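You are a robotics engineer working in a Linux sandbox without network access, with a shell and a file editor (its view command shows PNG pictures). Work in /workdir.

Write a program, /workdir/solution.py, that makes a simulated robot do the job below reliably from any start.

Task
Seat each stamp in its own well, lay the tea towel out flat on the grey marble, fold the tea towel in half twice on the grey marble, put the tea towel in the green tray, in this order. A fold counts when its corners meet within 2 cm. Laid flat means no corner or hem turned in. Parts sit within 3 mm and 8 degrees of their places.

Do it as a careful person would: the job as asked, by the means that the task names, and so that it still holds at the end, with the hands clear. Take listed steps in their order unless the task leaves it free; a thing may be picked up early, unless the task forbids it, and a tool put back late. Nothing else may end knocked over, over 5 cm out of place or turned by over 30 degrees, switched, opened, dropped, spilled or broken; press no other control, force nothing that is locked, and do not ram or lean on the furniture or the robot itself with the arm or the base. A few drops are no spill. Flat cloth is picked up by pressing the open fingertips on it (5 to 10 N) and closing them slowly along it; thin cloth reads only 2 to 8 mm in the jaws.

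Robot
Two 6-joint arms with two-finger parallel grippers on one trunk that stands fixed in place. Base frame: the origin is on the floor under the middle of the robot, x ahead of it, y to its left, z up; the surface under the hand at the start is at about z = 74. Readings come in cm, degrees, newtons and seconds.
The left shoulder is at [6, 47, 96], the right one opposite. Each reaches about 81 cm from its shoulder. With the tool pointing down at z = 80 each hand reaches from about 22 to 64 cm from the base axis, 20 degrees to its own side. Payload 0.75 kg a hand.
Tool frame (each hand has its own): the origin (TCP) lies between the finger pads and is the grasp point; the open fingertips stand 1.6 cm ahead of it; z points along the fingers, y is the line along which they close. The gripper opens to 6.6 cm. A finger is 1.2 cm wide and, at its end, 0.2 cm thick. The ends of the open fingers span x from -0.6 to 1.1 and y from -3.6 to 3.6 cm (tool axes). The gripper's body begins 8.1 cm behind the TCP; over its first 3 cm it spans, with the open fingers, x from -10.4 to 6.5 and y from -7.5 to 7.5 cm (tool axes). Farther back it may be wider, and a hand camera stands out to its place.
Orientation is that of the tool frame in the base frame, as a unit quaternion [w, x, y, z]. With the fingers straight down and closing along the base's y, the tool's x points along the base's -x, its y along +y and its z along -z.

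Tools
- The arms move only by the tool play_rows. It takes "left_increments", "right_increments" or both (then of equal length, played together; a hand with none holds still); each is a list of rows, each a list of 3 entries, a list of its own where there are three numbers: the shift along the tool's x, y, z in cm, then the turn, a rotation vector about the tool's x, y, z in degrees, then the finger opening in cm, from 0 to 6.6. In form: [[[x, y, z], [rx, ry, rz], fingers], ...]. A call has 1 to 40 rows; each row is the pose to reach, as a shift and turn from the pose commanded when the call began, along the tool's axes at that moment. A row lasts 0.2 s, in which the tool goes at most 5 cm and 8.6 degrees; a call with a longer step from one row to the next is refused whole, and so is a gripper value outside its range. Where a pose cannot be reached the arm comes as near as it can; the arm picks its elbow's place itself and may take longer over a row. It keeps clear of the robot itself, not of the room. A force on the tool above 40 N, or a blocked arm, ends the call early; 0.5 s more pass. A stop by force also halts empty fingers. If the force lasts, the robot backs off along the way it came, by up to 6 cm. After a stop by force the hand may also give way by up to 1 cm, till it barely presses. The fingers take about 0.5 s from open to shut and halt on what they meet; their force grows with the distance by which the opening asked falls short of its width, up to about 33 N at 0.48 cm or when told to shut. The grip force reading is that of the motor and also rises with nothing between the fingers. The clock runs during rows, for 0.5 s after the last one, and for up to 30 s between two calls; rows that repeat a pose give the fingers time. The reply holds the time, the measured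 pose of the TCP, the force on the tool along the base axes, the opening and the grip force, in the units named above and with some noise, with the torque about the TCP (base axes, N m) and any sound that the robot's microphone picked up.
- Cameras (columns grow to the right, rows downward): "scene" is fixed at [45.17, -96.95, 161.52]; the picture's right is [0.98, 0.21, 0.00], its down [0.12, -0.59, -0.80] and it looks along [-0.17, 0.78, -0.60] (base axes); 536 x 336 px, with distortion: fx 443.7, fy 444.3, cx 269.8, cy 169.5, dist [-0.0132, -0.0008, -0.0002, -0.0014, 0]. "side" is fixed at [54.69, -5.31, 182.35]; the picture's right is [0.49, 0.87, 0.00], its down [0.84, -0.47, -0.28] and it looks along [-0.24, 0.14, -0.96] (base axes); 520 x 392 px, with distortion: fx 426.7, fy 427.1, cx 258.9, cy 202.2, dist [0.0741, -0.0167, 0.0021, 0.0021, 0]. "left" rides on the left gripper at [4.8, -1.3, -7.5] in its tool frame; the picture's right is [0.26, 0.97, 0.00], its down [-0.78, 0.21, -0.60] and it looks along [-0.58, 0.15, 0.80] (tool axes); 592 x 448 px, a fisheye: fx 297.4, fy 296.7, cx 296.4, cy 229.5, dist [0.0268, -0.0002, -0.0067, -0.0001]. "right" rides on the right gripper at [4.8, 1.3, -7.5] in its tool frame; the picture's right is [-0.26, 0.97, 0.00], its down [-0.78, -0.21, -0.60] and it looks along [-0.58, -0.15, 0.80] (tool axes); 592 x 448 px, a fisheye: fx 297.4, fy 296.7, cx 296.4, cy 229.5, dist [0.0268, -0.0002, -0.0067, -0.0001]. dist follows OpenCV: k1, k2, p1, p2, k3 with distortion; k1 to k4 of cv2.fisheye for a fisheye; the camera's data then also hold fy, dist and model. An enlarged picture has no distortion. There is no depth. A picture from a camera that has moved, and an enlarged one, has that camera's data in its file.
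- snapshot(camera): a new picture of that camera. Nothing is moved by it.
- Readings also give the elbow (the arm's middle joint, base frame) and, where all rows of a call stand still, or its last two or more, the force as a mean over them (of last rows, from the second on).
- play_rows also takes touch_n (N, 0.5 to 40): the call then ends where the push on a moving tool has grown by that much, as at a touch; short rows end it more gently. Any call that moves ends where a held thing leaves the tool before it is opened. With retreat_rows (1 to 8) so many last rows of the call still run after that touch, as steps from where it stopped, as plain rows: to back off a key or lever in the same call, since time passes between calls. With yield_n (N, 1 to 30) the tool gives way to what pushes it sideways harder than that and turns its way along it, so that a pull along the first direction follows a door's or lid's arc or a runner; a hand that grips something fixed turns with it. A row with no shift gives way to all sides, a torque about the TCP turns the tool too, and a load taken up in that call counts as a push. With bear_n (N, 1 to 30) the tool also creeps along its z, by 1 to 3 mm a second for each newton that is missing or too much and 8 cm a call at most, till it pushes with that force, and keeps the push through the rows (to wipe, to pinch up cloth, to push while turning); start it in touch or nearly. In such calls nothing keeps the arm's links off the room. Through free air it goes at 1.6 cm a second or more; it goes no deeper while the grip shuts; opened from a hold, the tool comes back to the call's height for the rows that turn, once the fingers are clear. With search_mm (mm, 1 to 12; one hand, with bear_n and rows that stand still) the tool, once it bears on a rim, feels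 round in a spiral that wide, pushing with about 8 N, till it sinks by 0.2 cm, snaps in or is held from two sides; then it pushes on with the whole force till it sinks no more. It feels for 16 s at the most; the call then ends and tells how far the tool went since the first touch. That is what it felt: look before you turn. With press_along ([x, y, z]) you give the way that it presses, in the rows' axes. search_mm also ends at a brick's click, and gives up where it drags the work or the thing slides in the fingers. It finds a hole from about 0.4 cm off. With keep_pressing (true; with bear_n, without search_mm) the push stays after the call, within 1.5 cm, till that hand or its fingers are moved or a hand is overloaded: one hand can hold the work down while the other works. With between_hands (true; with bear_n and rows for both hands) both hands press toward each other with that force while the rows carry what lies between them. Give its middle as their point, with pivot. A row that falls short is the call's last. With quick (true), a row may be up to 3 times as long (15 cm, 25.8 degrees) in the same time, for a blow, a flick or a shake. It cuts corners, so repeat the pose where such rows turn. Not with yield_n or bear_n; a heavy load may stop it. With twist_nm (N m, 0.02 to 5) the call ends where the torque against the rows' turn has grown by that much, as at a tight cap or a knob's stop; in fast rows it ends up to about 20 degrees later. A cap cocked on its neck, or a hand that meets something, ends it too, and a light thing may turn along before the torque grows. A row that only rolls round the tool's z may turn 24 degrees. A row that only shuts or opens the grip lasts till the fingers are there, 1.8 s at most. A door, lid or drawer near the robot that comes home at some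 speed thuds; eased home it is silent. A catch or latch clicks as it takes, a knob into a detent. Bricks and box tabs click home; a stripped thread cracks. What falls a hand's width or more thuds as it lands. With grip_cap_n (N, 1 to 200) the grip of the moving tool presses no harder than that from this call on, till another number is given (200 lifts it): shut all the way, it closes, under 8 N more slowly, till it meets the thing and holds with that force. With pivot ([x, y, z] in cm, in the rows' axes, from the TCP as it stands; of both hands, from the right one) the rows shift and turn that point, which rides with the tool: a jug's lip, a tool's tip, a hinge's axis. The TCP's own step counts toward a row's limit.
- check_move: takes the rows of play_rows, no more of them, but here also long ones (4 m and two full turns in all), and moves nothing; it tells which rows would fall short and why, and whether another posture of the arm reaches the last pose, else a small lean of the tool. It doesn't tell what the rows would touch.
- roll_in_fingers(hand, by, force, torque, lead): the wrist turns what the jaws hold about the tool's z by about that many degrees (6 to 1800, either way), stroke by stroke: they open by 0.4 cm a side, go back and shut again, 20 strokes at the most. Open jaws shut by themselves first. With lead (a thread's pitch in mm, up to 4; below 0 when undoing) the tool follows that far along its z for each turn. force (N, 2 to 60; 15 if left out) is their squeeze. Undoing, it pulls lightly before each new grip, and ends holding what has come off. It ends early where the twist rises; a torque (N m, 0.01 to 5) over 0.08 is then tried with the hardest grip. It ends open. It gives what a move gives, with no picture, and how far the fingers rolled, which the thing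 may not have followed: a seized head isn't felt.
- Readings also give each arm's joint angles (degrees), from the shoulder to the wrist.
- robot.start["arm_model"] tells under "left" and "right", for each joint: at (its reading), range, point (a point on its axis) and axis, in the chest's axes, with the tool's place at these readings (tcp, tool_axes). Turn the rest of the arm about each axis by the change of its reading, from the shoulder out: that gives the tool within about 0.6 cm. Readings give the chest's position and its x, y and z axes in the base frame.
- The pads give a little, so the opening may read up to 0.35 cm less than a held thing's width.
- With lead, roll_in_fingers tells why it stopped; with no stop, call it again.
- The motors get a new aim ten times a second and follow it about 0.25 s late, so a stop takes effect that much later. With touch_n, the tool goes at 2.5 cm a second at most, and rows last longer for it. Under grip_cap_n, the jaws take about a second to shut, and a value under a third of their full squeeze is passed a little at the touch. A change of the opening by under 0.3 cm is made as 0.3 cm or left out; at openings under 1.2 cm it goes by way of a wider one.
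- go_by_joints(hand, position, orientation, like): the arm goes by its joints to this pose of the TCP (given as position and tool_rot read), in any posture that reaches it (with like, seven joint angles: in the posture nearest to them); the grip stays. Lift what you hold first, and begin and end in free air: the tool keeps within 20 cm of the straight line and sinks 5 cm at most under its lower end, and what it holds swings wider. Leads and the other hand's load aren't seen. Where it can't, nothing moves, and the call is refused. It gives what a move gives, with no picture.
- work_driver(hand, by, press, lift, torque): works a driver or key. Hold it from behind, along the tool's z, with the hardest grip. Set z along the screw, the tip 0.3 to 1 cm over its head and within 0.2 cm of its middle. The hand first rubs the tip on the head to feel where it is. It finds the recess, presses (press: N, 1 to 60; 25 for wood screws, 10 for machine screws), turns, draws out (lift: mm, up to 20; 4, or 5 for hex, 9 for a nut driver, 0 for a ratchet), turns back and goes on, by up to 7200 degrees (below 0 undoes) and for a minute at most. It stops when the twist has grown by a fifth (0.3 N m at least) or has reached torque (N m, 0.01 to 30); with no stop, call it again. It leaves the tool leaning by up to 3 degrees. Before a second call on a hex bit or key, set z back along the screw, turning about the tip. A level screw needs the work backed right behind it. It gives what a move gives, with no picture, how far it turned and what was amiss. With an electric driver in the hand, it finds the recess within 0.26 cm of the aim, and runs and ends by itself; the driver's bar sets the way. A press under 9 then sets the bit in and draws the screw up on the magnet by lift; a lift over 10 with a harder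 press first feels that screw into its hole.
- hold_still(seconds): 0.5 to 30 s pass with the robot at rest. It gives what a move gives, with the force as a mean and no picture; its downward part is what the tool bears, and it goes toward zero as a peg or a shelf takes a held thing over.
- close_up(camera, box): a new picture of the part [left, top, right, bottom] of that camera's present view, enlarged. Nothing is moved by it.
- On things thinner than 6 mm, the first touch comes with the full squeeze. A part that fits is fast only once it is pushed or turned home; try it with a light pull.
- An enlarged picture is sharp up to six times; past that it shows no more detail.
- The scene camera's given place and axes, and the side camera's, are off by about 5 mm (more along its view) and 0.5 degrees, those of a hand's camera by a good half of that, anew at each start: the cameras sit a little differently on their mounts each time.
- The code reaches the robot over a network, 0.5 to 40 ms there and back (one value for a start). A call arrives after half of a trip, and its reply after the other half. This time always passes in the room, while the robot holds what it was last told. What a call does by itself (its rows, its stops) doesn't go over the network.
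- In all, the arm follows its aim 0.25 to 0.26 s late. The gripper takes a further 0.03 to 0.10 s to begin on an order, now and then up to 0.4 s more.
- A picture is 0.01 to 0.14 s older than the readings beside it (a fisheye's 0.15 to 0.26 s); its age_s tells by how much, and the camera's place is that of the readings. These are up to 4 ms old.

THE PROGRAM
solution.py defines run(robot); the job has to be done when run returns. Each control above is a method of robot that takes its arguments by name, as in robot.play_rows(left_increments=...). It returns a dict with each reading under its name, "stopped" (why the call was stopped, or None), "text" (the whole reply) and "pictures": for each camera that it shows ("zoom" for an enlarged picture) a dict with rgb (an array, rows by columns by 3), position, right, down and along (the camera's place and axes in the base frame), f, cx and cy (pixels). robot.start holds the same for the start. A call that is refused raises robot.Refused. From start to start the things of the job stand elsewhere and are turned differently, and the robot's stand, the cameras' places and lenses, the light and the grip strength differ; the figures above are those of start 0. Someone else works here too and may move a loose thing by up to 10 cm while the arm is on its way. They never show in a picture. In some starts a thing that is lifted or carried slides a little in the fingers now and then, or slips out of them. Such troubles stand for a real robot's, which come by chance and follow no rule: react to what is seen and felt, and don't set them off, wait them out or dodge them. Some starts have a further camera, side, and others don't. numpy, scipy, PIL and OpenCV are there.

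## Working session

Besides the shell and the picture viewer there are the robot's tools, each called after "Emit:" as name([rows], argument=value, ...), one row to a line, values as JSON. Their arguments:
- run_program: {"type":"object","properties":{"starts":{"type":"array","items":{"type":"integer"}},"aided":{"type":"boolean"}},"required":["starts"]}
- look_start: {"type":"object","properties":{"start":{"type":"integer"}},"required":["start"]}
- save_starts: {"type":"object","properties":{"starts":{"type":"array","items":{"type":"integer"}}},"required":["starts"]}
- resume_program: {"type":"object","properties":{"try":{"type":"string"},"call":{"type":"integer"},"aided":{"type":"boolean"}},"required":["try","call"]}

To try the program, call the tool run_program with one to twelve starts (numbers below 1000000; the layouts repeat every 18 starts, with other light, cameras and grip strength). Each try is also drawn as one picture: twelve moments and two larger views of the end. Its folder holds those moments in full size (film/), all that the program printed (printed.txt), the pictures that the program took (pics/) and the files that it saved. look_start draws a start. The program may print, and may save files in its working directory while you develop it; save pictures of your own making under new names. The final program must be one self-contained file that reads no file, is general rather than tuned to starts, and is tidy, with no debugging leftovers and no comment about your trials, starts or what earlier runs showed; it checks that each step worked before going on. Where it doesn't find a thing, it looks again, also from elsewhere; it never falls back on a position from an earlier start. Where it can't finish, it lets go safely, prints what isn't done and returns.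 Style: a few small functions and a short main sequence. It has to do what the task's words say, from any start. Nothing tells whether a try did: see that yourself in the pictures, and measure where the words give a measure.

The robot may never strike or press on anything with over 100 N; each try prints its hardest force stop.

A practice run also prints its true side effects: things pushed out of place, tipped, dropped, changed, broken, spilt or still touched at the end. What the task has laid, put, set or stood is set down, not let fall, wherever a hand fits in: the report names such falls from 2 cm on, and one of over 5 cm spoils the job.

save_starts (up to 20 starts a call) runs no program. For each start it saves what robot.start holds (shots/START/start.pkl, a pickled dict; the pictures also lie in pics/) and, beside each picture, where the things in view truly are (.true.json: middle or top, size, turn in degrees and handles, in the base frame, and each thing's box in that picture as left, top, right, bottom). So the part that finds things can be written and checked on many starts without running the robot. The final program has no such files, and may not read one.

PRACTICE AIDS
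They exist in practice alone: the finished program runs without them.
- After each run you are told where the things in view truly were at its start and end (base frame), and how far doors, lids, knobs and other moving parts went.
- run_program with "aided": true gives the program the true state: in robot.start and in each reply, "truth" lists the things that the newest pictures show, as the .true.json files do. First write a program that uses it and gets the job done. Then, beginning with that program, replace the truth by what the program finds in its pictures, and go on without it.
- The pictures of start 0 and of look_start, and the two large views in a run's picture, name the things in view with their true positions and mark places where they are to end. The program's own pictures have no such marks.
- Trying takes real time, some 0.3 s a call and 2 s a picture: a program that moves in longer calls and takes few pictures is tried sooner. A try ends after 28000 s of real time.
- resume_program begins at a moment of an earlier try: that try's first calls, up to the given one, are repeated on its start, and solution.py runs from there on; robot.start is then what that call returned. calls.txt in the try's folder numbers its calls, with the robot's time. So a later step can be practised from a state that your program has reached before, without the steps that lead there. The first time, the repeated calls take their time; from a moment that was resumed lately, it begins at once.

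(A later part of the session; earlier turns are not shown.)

```bash
cd /workdir && ls && ls dev dev/src && wc -l dev/src/*.py && cat dev/brief.py
```

```text
dev
locks
mont.py
pics
runs
shots
solution.py
start0
dev:
__pycache__
brief.py
build.py
cal1.py
cal2.py
cal3.py
cal4.py
col1.py
col2.py
dbg.py
ev1.py
fr1.py
geo1.py
geo2.py
gt.pkl
h1.py
h2.py
h3.py
h4.py
layouts.py
lib.py
main.py
mock.py
mont.py
src
src_051
src_053
src_064
src_067
src_069
t1.py
t2.py
t3.py
t4.py
zoom.py

dev/src:
a_core.py
b_stampsee.py
c_stamps.py
d_clothsee.py
e_cloth.py
f_fold.py
  427 dev/src/a_core.py
  154 dev/src/b_stampsee.py
  214 dev/src/c_stamps.py
  139 dev/src/d_clothsee.py
  340 dev/src/e_cloth.py
  126 dev/src/f_fold.py
 1400 total
"""condensed log: python3 dev/brief.py runs/052_start3 ..."""
import sys,re,ast,numpy as np
for d in sys.argv[1:]:
    out=[]
    for l in open(d+'/log.txt'):
        l=l.strip(); m=re.match(r'\[(\d+)s(/\d+)?\] (\w+)(.*)',l)
        cs=re.search(r'(\[\[.*?\]\]) ([\d.]+) top ([\d.]+)',l)
        if not m:
            if l.startswith(('CHECK','site','VARIANT')): continue
            out.append('\n  !'+l[:110]+'\n '); continue
        t,_,n,r=m.groups()
        if 'raised' in r: continue
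        if n=='pinch':
            g=re.search(r'(\w+) spot \[(.*?)\].*lean (\d+) w ([\d.]+) gap ([\d.]+) ?(nearest (c\d) ([\d.]+))?',r); out.append(f"{g[1][0].upper()}:{g[7]}@{g[8]}/w{g[4]}/l{g[3]}")
        elif n=='lift': out.append(('ok' if 'True' in r else 'MISS')+re.search(r'\[[\d., ]+\]',r)[0]+';')
        elif n=='take_corner': out.append('none;' if 'None' in r else r.split('(')[-1].replace('np.float64(','').replace(')','').replace(' ','')+';')
        elif n=='trail': out.append('trail')
        elif n=='stretch': out.append('span'+r.split()[0]+';')
        elif n=='survey': out.append(f"\n  {t}s SURVEY {cs[2] if cs else ''} mis"+re.search(r'misfit ([\d.]+ [\d.]+)',r)[1]+' z'+(str([round(c[2]-74.1,1) for c in ast.literal_eval(cs[1])]).replace(' ','') if cs else '')+' |')
        elif n=='see_packet': out.append(f"\n  {t}s PACKET "+r[r.index('misfit'):][:170])
    print(d,' '.join(out),'END',t,_)
```

```bash
cd /workdir && cat dev/src/a_core.py
```

```text
"""Seat the biscuit stamps, then spread, fold and put away the tea towel.

Lengths are in cm, angles in degrees, and places in the robot's base frame.
"""
import itertools
from collections import namedtuple

import cv2
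import numpy as np
from scipy import ndimage
from scipy.optimize import least_squares, minimize
from scipy.spatial.transform import Rotation as Rot

TABLE = 74.0
HANDS = ("left", "right")
OTHER = {"left": "right", "right": "left"}
SIGN = {"left": -1, "right": 1}
SHOULDER = {"left": np.array([6.0, 47, 96]), "right": np.array([6.0, -47, 96])}
UPPER_ARM, FOREARM, HAND, CRANK = 30.58, 30.0, 19.97, 11.25
LIMITS = np.array([[-175, 175], [-104, 70], [CRANK + 26, 178], [-175, 175], [-105, 126], [-175, 175]])
FINGERTIP = 1.65
OPEN = 6.6


class Trouble(Exception):
    """A step did not work out."""


# ---------------------------------------------------------------- geometry

def vec(*values):
    return np.array(values, float)


def unit(v):
    return np.asarray(v, float) / max(np.linalg.norm(v), 1e-9)


def norm(v):
    return np.linalg.norm(v, axis=-1)


def wrap(angle, period=360):
    return (angle + period / 2) % period - period / 2


def bearing(v):
    return np.degrees(np.arctan2(v[1], v[0]))


def way(angle):
    return vec(np.cos(np.radians(angle)), np.sin(np.radians(angle)))


def at(point, z):
    return vec(point[0], point[1], z)


def rz(angle):
    return Rot.from_rotvec([0, 0, np.radians(angle)])


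def ry(angle):
    return Rot.from_rotvec([0, np.radians(angle), 0])


def tool(yaw, lean=0, toward=None):
    """Fingers down with the camera looking along yaw, then tipped by lean to point toward a bearing."""
    toward = yaw if toward is None else toward
    return rz(toward) * ry(-lean) * rz(yaw - toward) * ry(180)


def heading(hand, point):
    return bearing(np.asarray(point)[:2] - SHOULDER[hand][:2])


def forward(hand, q):
    """Pose of the tool for six joint angles."""
    s = SIGN[hand]
    base = rz(s * q[0])
    fore = base * ry(q[1] + q[2])
    turn = fore * rz(s * q[3]) * ry(q[4]) * rz(s * q[5])
    elbow = SHOULDER[hand] + (base * ry(q[1] + CRANK)).apply([0, 0, UPPER_ARM])
    return elbow + fore.apply([0, 0, FOREARM]) + turn.apply([0, 0, HAND]), turn


def inverse(hand, point, turn, near=None):
    """Joint angles for a pose of the tool, with the wrist as near to a given posture as it can be."""
    s = SIGN[hand]
    wrist = point - turn.apply([0, 0, HAND]) - SHOULDER[hand]
    span, swing = norm(wrist), bearing(wrist)
    tip = np.degrees(np.arctan2(norm(wrist[:2]), wrist[2]))
    inner, outer = (np.degrees(np.arccos(np.clip((a * a + span * span - b * b) / (2 * a * span), -1, 1)))
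                    for a, b in ((UPPER_ARM, FOREARM), (FOREARM, UPPER_ARM)))
    rest = (rz(swing) * ry(tip + outer)).inv() * turn
    along = rest.apply([0, 0, 1])
    roll, bend = bearing(along), np.degrees(np.arccos(np.clip(along[2], -1, 1)))
    postures = []
    for r, b in ((roll, bend), (wrap(roll + 180), -bend)):
        spin = bearing(((rz(r) * ry(b)).inv() * rest).apply([1, 0, 0]))
        postures.append(vec(s * swing, tip - inner - CRANK, inner + outer + CRANK, s * r, b, s * spin))
    return min(postures, key=lambda q: abs(q[3]) if near is None else np.abs(q - near)[3:].sum())


def room(hand, point, turn):
    """How many degrees the tightest joint has left at this pose."""
    q = inverse(hand, point, turn)
    return min((q - LIMITS[:, 0]).min(), (LIMITS[:, 1] - q).min())


def upright(hand, point, yaw=None, least=0):
    """The most upright turn of the tool with which the hand reaches the point."""
    toward = heading(hand, point)
    turns = [tool(toward if yaw is None else yaw, lean, toward) for lean in np.arange(least, 120, 2)]
    return next((turn for turn in turns if room(hand, point, turn) >= 5), turns[0])


def droop(q, sense):
    """How far short of their commands friction and weight leave joints that last moved in this sense."""
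    levers = np.sin(np.radians([q[1] + CRANK, q[1] + q[2], q[1] + q[2] + q[4]]))
    rising = vec(-0.16, 0.7 * levers[0] - 0.2, -0.15, -0.06, -0.15, -0.22)
    falling = vec(0.16, 0.25 + levers @ [1.65, 1.2, 0.3], 0.75, 0.06, 0.3, 0.22)
    return (rising + falling + sense * (rising - falling)) / 2


# ---------------------------------------------------------------- the robot

class Arms:
    """The robot, driven by the true poses of its tools rather than by the motors' readings."""

    def __init__(self, robot):
        self.robot, self.read = robot, dict(robot.start)
        self.error = {h: np.zeros(12) for h in HANDS}
        self.grip = {h: OPEN for h in HANDS}
        self.sense = {h: np.zeros(6) for h in HANDS}
        self.sent, self.aim, self.moving = {}, {}, False
        for hand in HANDS:
            self.forget_aim(hand)

    def motor_pose(self, hand):
        w, x, y, z = self.read[hand + "_tool_rot"]
        return vec(*self.read[hand + "_position"]), Rot.from_quat([x, y, z, w])

    def motor_joints(self, hand):
        return inverse(hand, *self.motor_pose(hand), np.delete(self.read[hand + "_joint angles"], 2))

    def joints(self, hand):
        return self.motor_joints(hand) + self.error[hand][:6]

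    def pose(self, hand):
        return forward(hand, self.joints(hand))

    def goal(self, hand):
        return forward(hand, self.aim[hand])

    def gap(self, hand):
        return self.read[hand + "_finger_gap"]

    def forget_aim(self, hand):
        """The robot has dropped its command for the place where the hand now is."""
        self.sent[hand], self.aim[hand] = self.motor_joints(hand), self.joints(hand)

    def recover_aim(self, hand):
        """Tell the robot's present command from where the hand hangs after a move through free air."""
        self.aim[hand] = self.joints(hand)
        self.sent[hand] = self.motor_joints(hand) - droop(self.aim[hand], self.sense[hand])

    def call(self, control, **arguments):
        reply = getattr(self.robot, control)(**arguments)
        self.read.update(reply)
        self.moving = control != "hold_still"
        return reply

    def wait(self, seconds=0.5):
        self.call("hold_still", seconds=seconds)

    def command(self, hand, q, before):
        """Motor angles that bring the joints from before to q."""
        change = q - before
        self.sense[hand] = np.where(np.abs(change) > 0.02, np.sign(change), self.sense[hand])
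        return q - self.error[hand][:6] - droop(q, self.sense[hand])

    def send(self, rows, **options):
        """Play rows of motor angles and opening. False if the robot stopped early."""
        table = {h: np.vstack([np.r_[self.sent[h], self.grip[h]], rows[h]]) for h in rows}
        parts = 1
        for hand, t in table.items():
            poses = [forward(hand, q) for q in t]
            steps = [max(norm(b[0] - a[0]) / 4.4, np.degrees((a[1].inv() * b[1]).magnitude()) / 7.6) for a, b in zip(poses, poses[1:])]
            parts = np.maximum(parts, np.maximum(steps, np.abs(np.diff(t, axis=0)).max(1) / 15))
        ticks = np.r_[0, np.cumsum(np.ceil(parts))]
        for first in np.arange(0, ticks[-1], 40):
            now = np.arange(first + 1, min(first + 40, ticks[-1]) + 1)
            increments = {}
            for hand, t in table.items():
                origin, axes = forward(hand, self.sent[hand])
                increments[hand + "_increments"] = played = []
                for row in np.transpose([np.interp(now, ticks, column) for column in t.T]):
                    point, turn = forward(hand, row)
                    played.append([axes.inv().apply(point - origin).tolist(),
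                                   np.degrees((axes.inv() * turn).as_rotvec()).tolist(), float(np.clip(row[6], 0, OPEN))])
                self.sent[hand], self.grip[hand] = row[:6], row[6]
            reply = self.call("play_rows", **increments, **options)
            cut = bool(reply["stopped"]) or "out of reach" in reply["text"]
            if cut or "bear_n" in options:
                for hand in rows:
                    self.forget_aim(hand)
            if cut:
                return False
        return True

    def follow(self, paths, step=2.5, **options):
        """Take the hands together along straight lines through (point, turn, opening); None keeps a value."""
        last = {h: (*self.goal(h), self.grip[h]) for h in paths}
        rows = {h: [] for h in paths}
        for stage in zip(*paths.values()):
            ends = {h: [old if new is None else new for new, old in zip(stop, last[h])] for h, stop in zip(paths, stage)}
            swings = {h: (last[h][1].inv() * ends[h][1]).as_rotvec() for h in paths}
            count = int(np.ceil(max(max(norm(ends[h][0] - last[h][0]) / step, np.degrees(norm(swings[h])) / 7, 0.5)
                                    for h in paths)))
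            for hand, share in itertools.product(paths, np.arange(1, count + 1) / count):
                (p0, turn, g0), (p1, _, g1) = last[hand], ends[hand]
                q = inverse(hand, p0 + share * (p1 - p0), turn * Rot.from_rotvec(share * swings[hand]), self.aim[hand])
                rows[hand].append(np.r_[self.command(hand, q, self.aim[hand]), g0 + share * (g1 - g0)])
                self.aim[hand] = q
            last = ends
        return self.send(rows, **options)

    def move(self, hand, point=None, turn=None, grip=None, **options):
        return self.follow({hand: [(point, turn, grip)]}, **options)

    def shift(self, hand, by, **options):
        return self.move(hand, self.goal(hand)[0] + by, **options)

    def fingers(self, hand, *openings, **options):
        return self.send({hand: [np.r_[self.sent[hand], g] for g in openings]}, **options)

    def jump(self, hand, point, turn):
        """Go through free air by the joints, which also changes the arm's posture where needed."""
        q = inverse(hand, point, turn)
        motors = self.command(hand, q, self.joints(hand))
        position, axes = forward(hand, motors)
        try:
            reply = self.call("go_by_joints", hand=hand, position=position.tolist(),
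                              orientation=np.roll(axes.as_quat(), 1).tolist(), like=np.insert(motors, 2, 0).tolist())
        except self.robot.Refused:
            return self.move(hand, point, turn)
        self.sent[hand], self.aim[hand] = motors, q
        if reply["stopped"]:
            self.forget_aim(hand)
        return not reply["stopped"]

    def sink(self, hand, point, give=0.55):
        """Go down to a point in stages. False if the hand is held up on the way."""
        start = self.goal(hand)[0]
        stages = max(1, int(np.ceil(norm(point - start) / 1.8)))
        for share in np.arange(1, stages + 1) / stages:
            if not self.move(hand, start + share * (point - start), step=0.7) or self.pose(hand)[0][2] > self.goal(hand)[0][2] + give:
                return False
        return True

    def lower_onto(self, hand, point, turn, within=0.05, tries=3):
        """Come down to a point from just above it, anew and corrected until the hand is really there."""
        aim, back = point, at(0.6 * way(heading(hand, point) + 135), 1.6)
        for _ in range(tries):
            if not self.follow({hand: [(aim + back, turn, None), (aim + back / 3, None, None), (aim, None, None)]}, step=0.9):
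                return False
            miss = point - self.pose(hand)[0]
            if norm(miss * [1, 1, 0.2]) < within:
                break
            aim = aim + 0.8 * miss
        return True

    def park(self, hand):
        point = vec(26, -58 * SIGN[hand], 104)
        self.jump(hand, point, upright(hand, point))

    def look(self, hand, around=None):
        """A picture from a hand's camera, with its true place; enlarged to the given points, if any."""
        if self.moving:
            self.wait()
        if around is None:
            picture = self.robot.snapshot(camera=hand)["pictures"][hand]
        else:
            spots = project(self.camera(hand), around)
            size = vec(*self.robot.start["pictures"][hand]["rgb"].shape[1::-1])
            box = np.r_[np.clip(spots.min(0), 0, size - 40), np.clip(spots.max(0), 40, size)]
            picture = self.robot.close_up(camera=hand, box=box.tolist())["pictures"]["zoom"]
        return corrected(dict(picture, rgb=brightened(picture["rgb"])), hand, self.motor_joints(hand), self.error[hand])

    def camera(self, hand):
        """Where the hand's camera now is, without taking a picture."""
        first = Arms(self.robot).motor_pose(hand)
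        picture = carried(self.robot.start["pictures"][hand], first, self.motor_pose(hand))
        return corrected(picture, hand, self.motor_joints(hand), self.error[hand])


# ---------------------------------------------------------------- cameras

def brightened(rgb):
    """The picture as it is, or smoothed and scaled up if the camera gave it far too little light."""
    level = np.percentile(rgb, 75)
    return rgb if level > 70 else np.uint8(np.minimum(cv2.GaussianBlur(np.float32(rgb), (0, 0), 1) * 160 / max(level, 1), 255))


def carried(camera, old, new):
    """The camera after the frame that it rides on has gone from one pose to another."""
    turn = new[1] * old[1].inv()
    axes = {name: turn.apply(vec(*camera[name])) for name in ("right", "down", "along")}
    return dict(camera, position=new[0] + turn.apply(camera["position"] - old[0]), **axes)


def corrected(camera, hand, q, error):
    """A hand camera's true place, given the errors of the six joints and of its mount."""
    point, turn = forward(hand, q + error[:6])
    true = point + turn.apply(error[6:9]), turn * Rot.from_rotvec(np.radians(error[9:]))
    return carried(camera, forward(hand, q), true)


def project(camera, points):
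    """Pixels at which points show."""
    offset = np.asarray(points, float) - camera["position"]
    x, y, z = (offset @ camera[name] for name in ("right", "down", "along"))
    k = camera.get("dist")
    if camera.get("model") == "fisheye":
        r = np.hypot(x, y) + 1e-9
        t = np.minimum(np.arctan2(r, z), 1.4)
        bent = t * np.polyval([*k[::-1], 1], t * t) / r
        u, v = x * bent, y * bent
    else:
        u, v = x / np.maximum(z, 1e-3), y / np.maximum(z, 1e-3)
        if k is not None:
            r2 = np.minimum(u * u + v * v, 1)
            g = np.polyval([k[4], k[1], k[0], 1], r2)
            u, v = u * g + 2 * k[2] * u * v + k[3] * (r2 + 2 * u * u), v * g + k[2] * (r2 + 2 * v * v) + 2 * k[3] * u * v
    return np.stack([camera["f"] * u + camera["cx"], camera.get("fy", camera["f"]) * v + camera["cy"]], -1)


def grid(low, high, z, scale):
    """Points of a level plane: rows run along x and columns along y, scale to the cm."""
    x, y = np.meshgrid(np.arange(low[0], high[0], 1 / scale), np.arange(low[1], high[1], 1 / scale), indexing="ij")
    return np.dstack([x, y, np.full_like(x, z)])


def redraw(camera, points):
    """The colours that the picture shows at a grid of points; black outside of it."""
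    spots = project(camera, points).astype(np.float32)
    return cv2.remap(np.asarray(camera["rgb"]), spots[..., 0], spots[..., 1], cv2.INTER_LINEAR)


def blueness(rgb):
    return np.log((rgb[..., 2] + 8.0) / (rgb[..., 0] + 8.0))


# ---------------------------------------------------------------- calibration

CALIBRATION_VIEWS = [(32, 4, 93, 0, 0), (42, 10, 94, 85, 0), (50, 5, 96, 0, 30),
                     (44, 9, 90, -85, 10), (36, 12, 101, 40, 0), (46, 0, 92, -40, 20)]


def table_marks(picture):
    """Distinct spots in the grain of the worktop: their places and their looks."""
    centre = picture["position"]
    points = grid(centre - 30, centre + 30, TABLE, 8)
    rgb = redraw(picture, points)
    grey = np.log(rgb.mean(2, dtype=np.float32) + 10)
    grain = np.uint8(np.clip(128 + 700 * (cv2.GaussianBlur(grey, (0, 0), 1) - cv2.GaussianBlur(grey, (0, 0), 10)), 0, 255))
    plain = (rgb.min(2) > 40) & (np.abs(blueness(rgb)) < 0.7) & (norm((points - centre)[..., :2]) < 1.7 * (centre[2] - TABLE))
    sift = cv2.SIFT_create(1500, contrastThreshold=0.015)
    found = sift.detect(grain, cv2.erode(np.uint8(plain), np.ones((13, 13))))
    marks, looks = sift.compute(grain, [cv2.KeyPoint(*spot, size, 0, 0, octave)
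                                        for spot, size, octave in {(m.pt, m.size, m.octave) for m in found}])
    return points[0, 0] + np.reshape([[m.pt[1] / 8, m.pt[0] / 8, 0] for m in marks], (-1, 3)), looks


def same_marks(first, second):
    """Places of the marks that two pictures share."""
    (here, a), (there, b) = first, second
    if min(len(here), len(there)) < 5:
        return here[:0], there[:0]
    unlike = (a * a).sum(1)[:, None] + (b * b).sum(1) - 2 * a @ b.T
    unlike[norm(here[:, None] - there) > 7] = 1e9
    best, two = unlike.argmin(1), np.partition(unlike, 1, axis=1)
    sure = (two[:, 0] < 0.55 * two[:, 1]) & (two[:, 1] < 1e9) & (unlike.argmin(0)[best] == np.arange(len(best)))
    return here[sure], there[best[sure]]


def fit_errors(views):
    """Joint and mount errors of both arms that make all views agree, and how many marks then do."""
    pairs = [(i, j, *same_marks(views[i][3], views[j][3])) for i, j in itertools.combinations(range(len(views)), 2)]
    spread = np.tile([1.5, 1, 1, 4, 2, 4] + [0.3] * 6, 2)

    def misses(errors):
        seen = [(picture, corrected(picture, hand, q, errors.reshape(2, 12)[HANDS.index(hand)])) for hand, q, picture, _ in views]
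        turns = [np.linalg.solve(*([c["right"], c["down"], c["along"]] for c in pair)) for pair in seen]

        def on_table(i, marks):
            rays, eye = (marks - seen[i][0]["position"]) @ turns[i], seen[i][1]["position"]
            return eye[:2] + rays[:, :2] * (TABLE - eye[2]) / rays[:, 2:]
        return np.vstack([on_table(i, a) - on_table(j, b) for i, j, a, b in pairs])

    errors = np.zeros(24)
    for tolerance in (3, 1.5, 0.7, 0.3, 0.15, 0.1, 0.1):
        trust = 1 / np.sqrt(1 + (norm(misses(errors)) / tolerance) ** 2)[:, None]
        errors = least_squares(lambda e: np.r_[(trust * misses(e)).ravel(), 0.3 * e / spread], errors, max_nfev=3).x
    return errors.reshape(2, 12), int((norm(misses(errors)) < 0.25).sum())


def calibrate(arms):
    """Learn how the tools truly stand, from views of the worktop in varied postures."""
    views = []
    arms.park("right")
    for extra in (0, 8):
        for hand in HANDS:
            for x, y, z, spin, lean in CALIBRATION_VIEWS:
                point = vec(x, -SIGN[hand] * (y + extra) + 8, z + extra / 2)
                arms.jump(hand, point, upright(hand, point, heading(hand, point) + spin, lean))
                picture = arms.look(hand)
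                views.append((hand, arms.motor_joints(hand), picture, table_marks(picture)))
            arms.park(hand)
        errors, agreeing = fit_errors(views)
        if agreeing > 300:
            arms.error = dict(zip(HANDS, errors))
            for hand in HANDS:
                arms.aim[hand] = arms.joints(hand)
            return [corrected(picture, hand, q, arms.error[hand]) for hand, q, picture, _ in views]
    raise Trouble("the hand cameras could not be calibrated")
```

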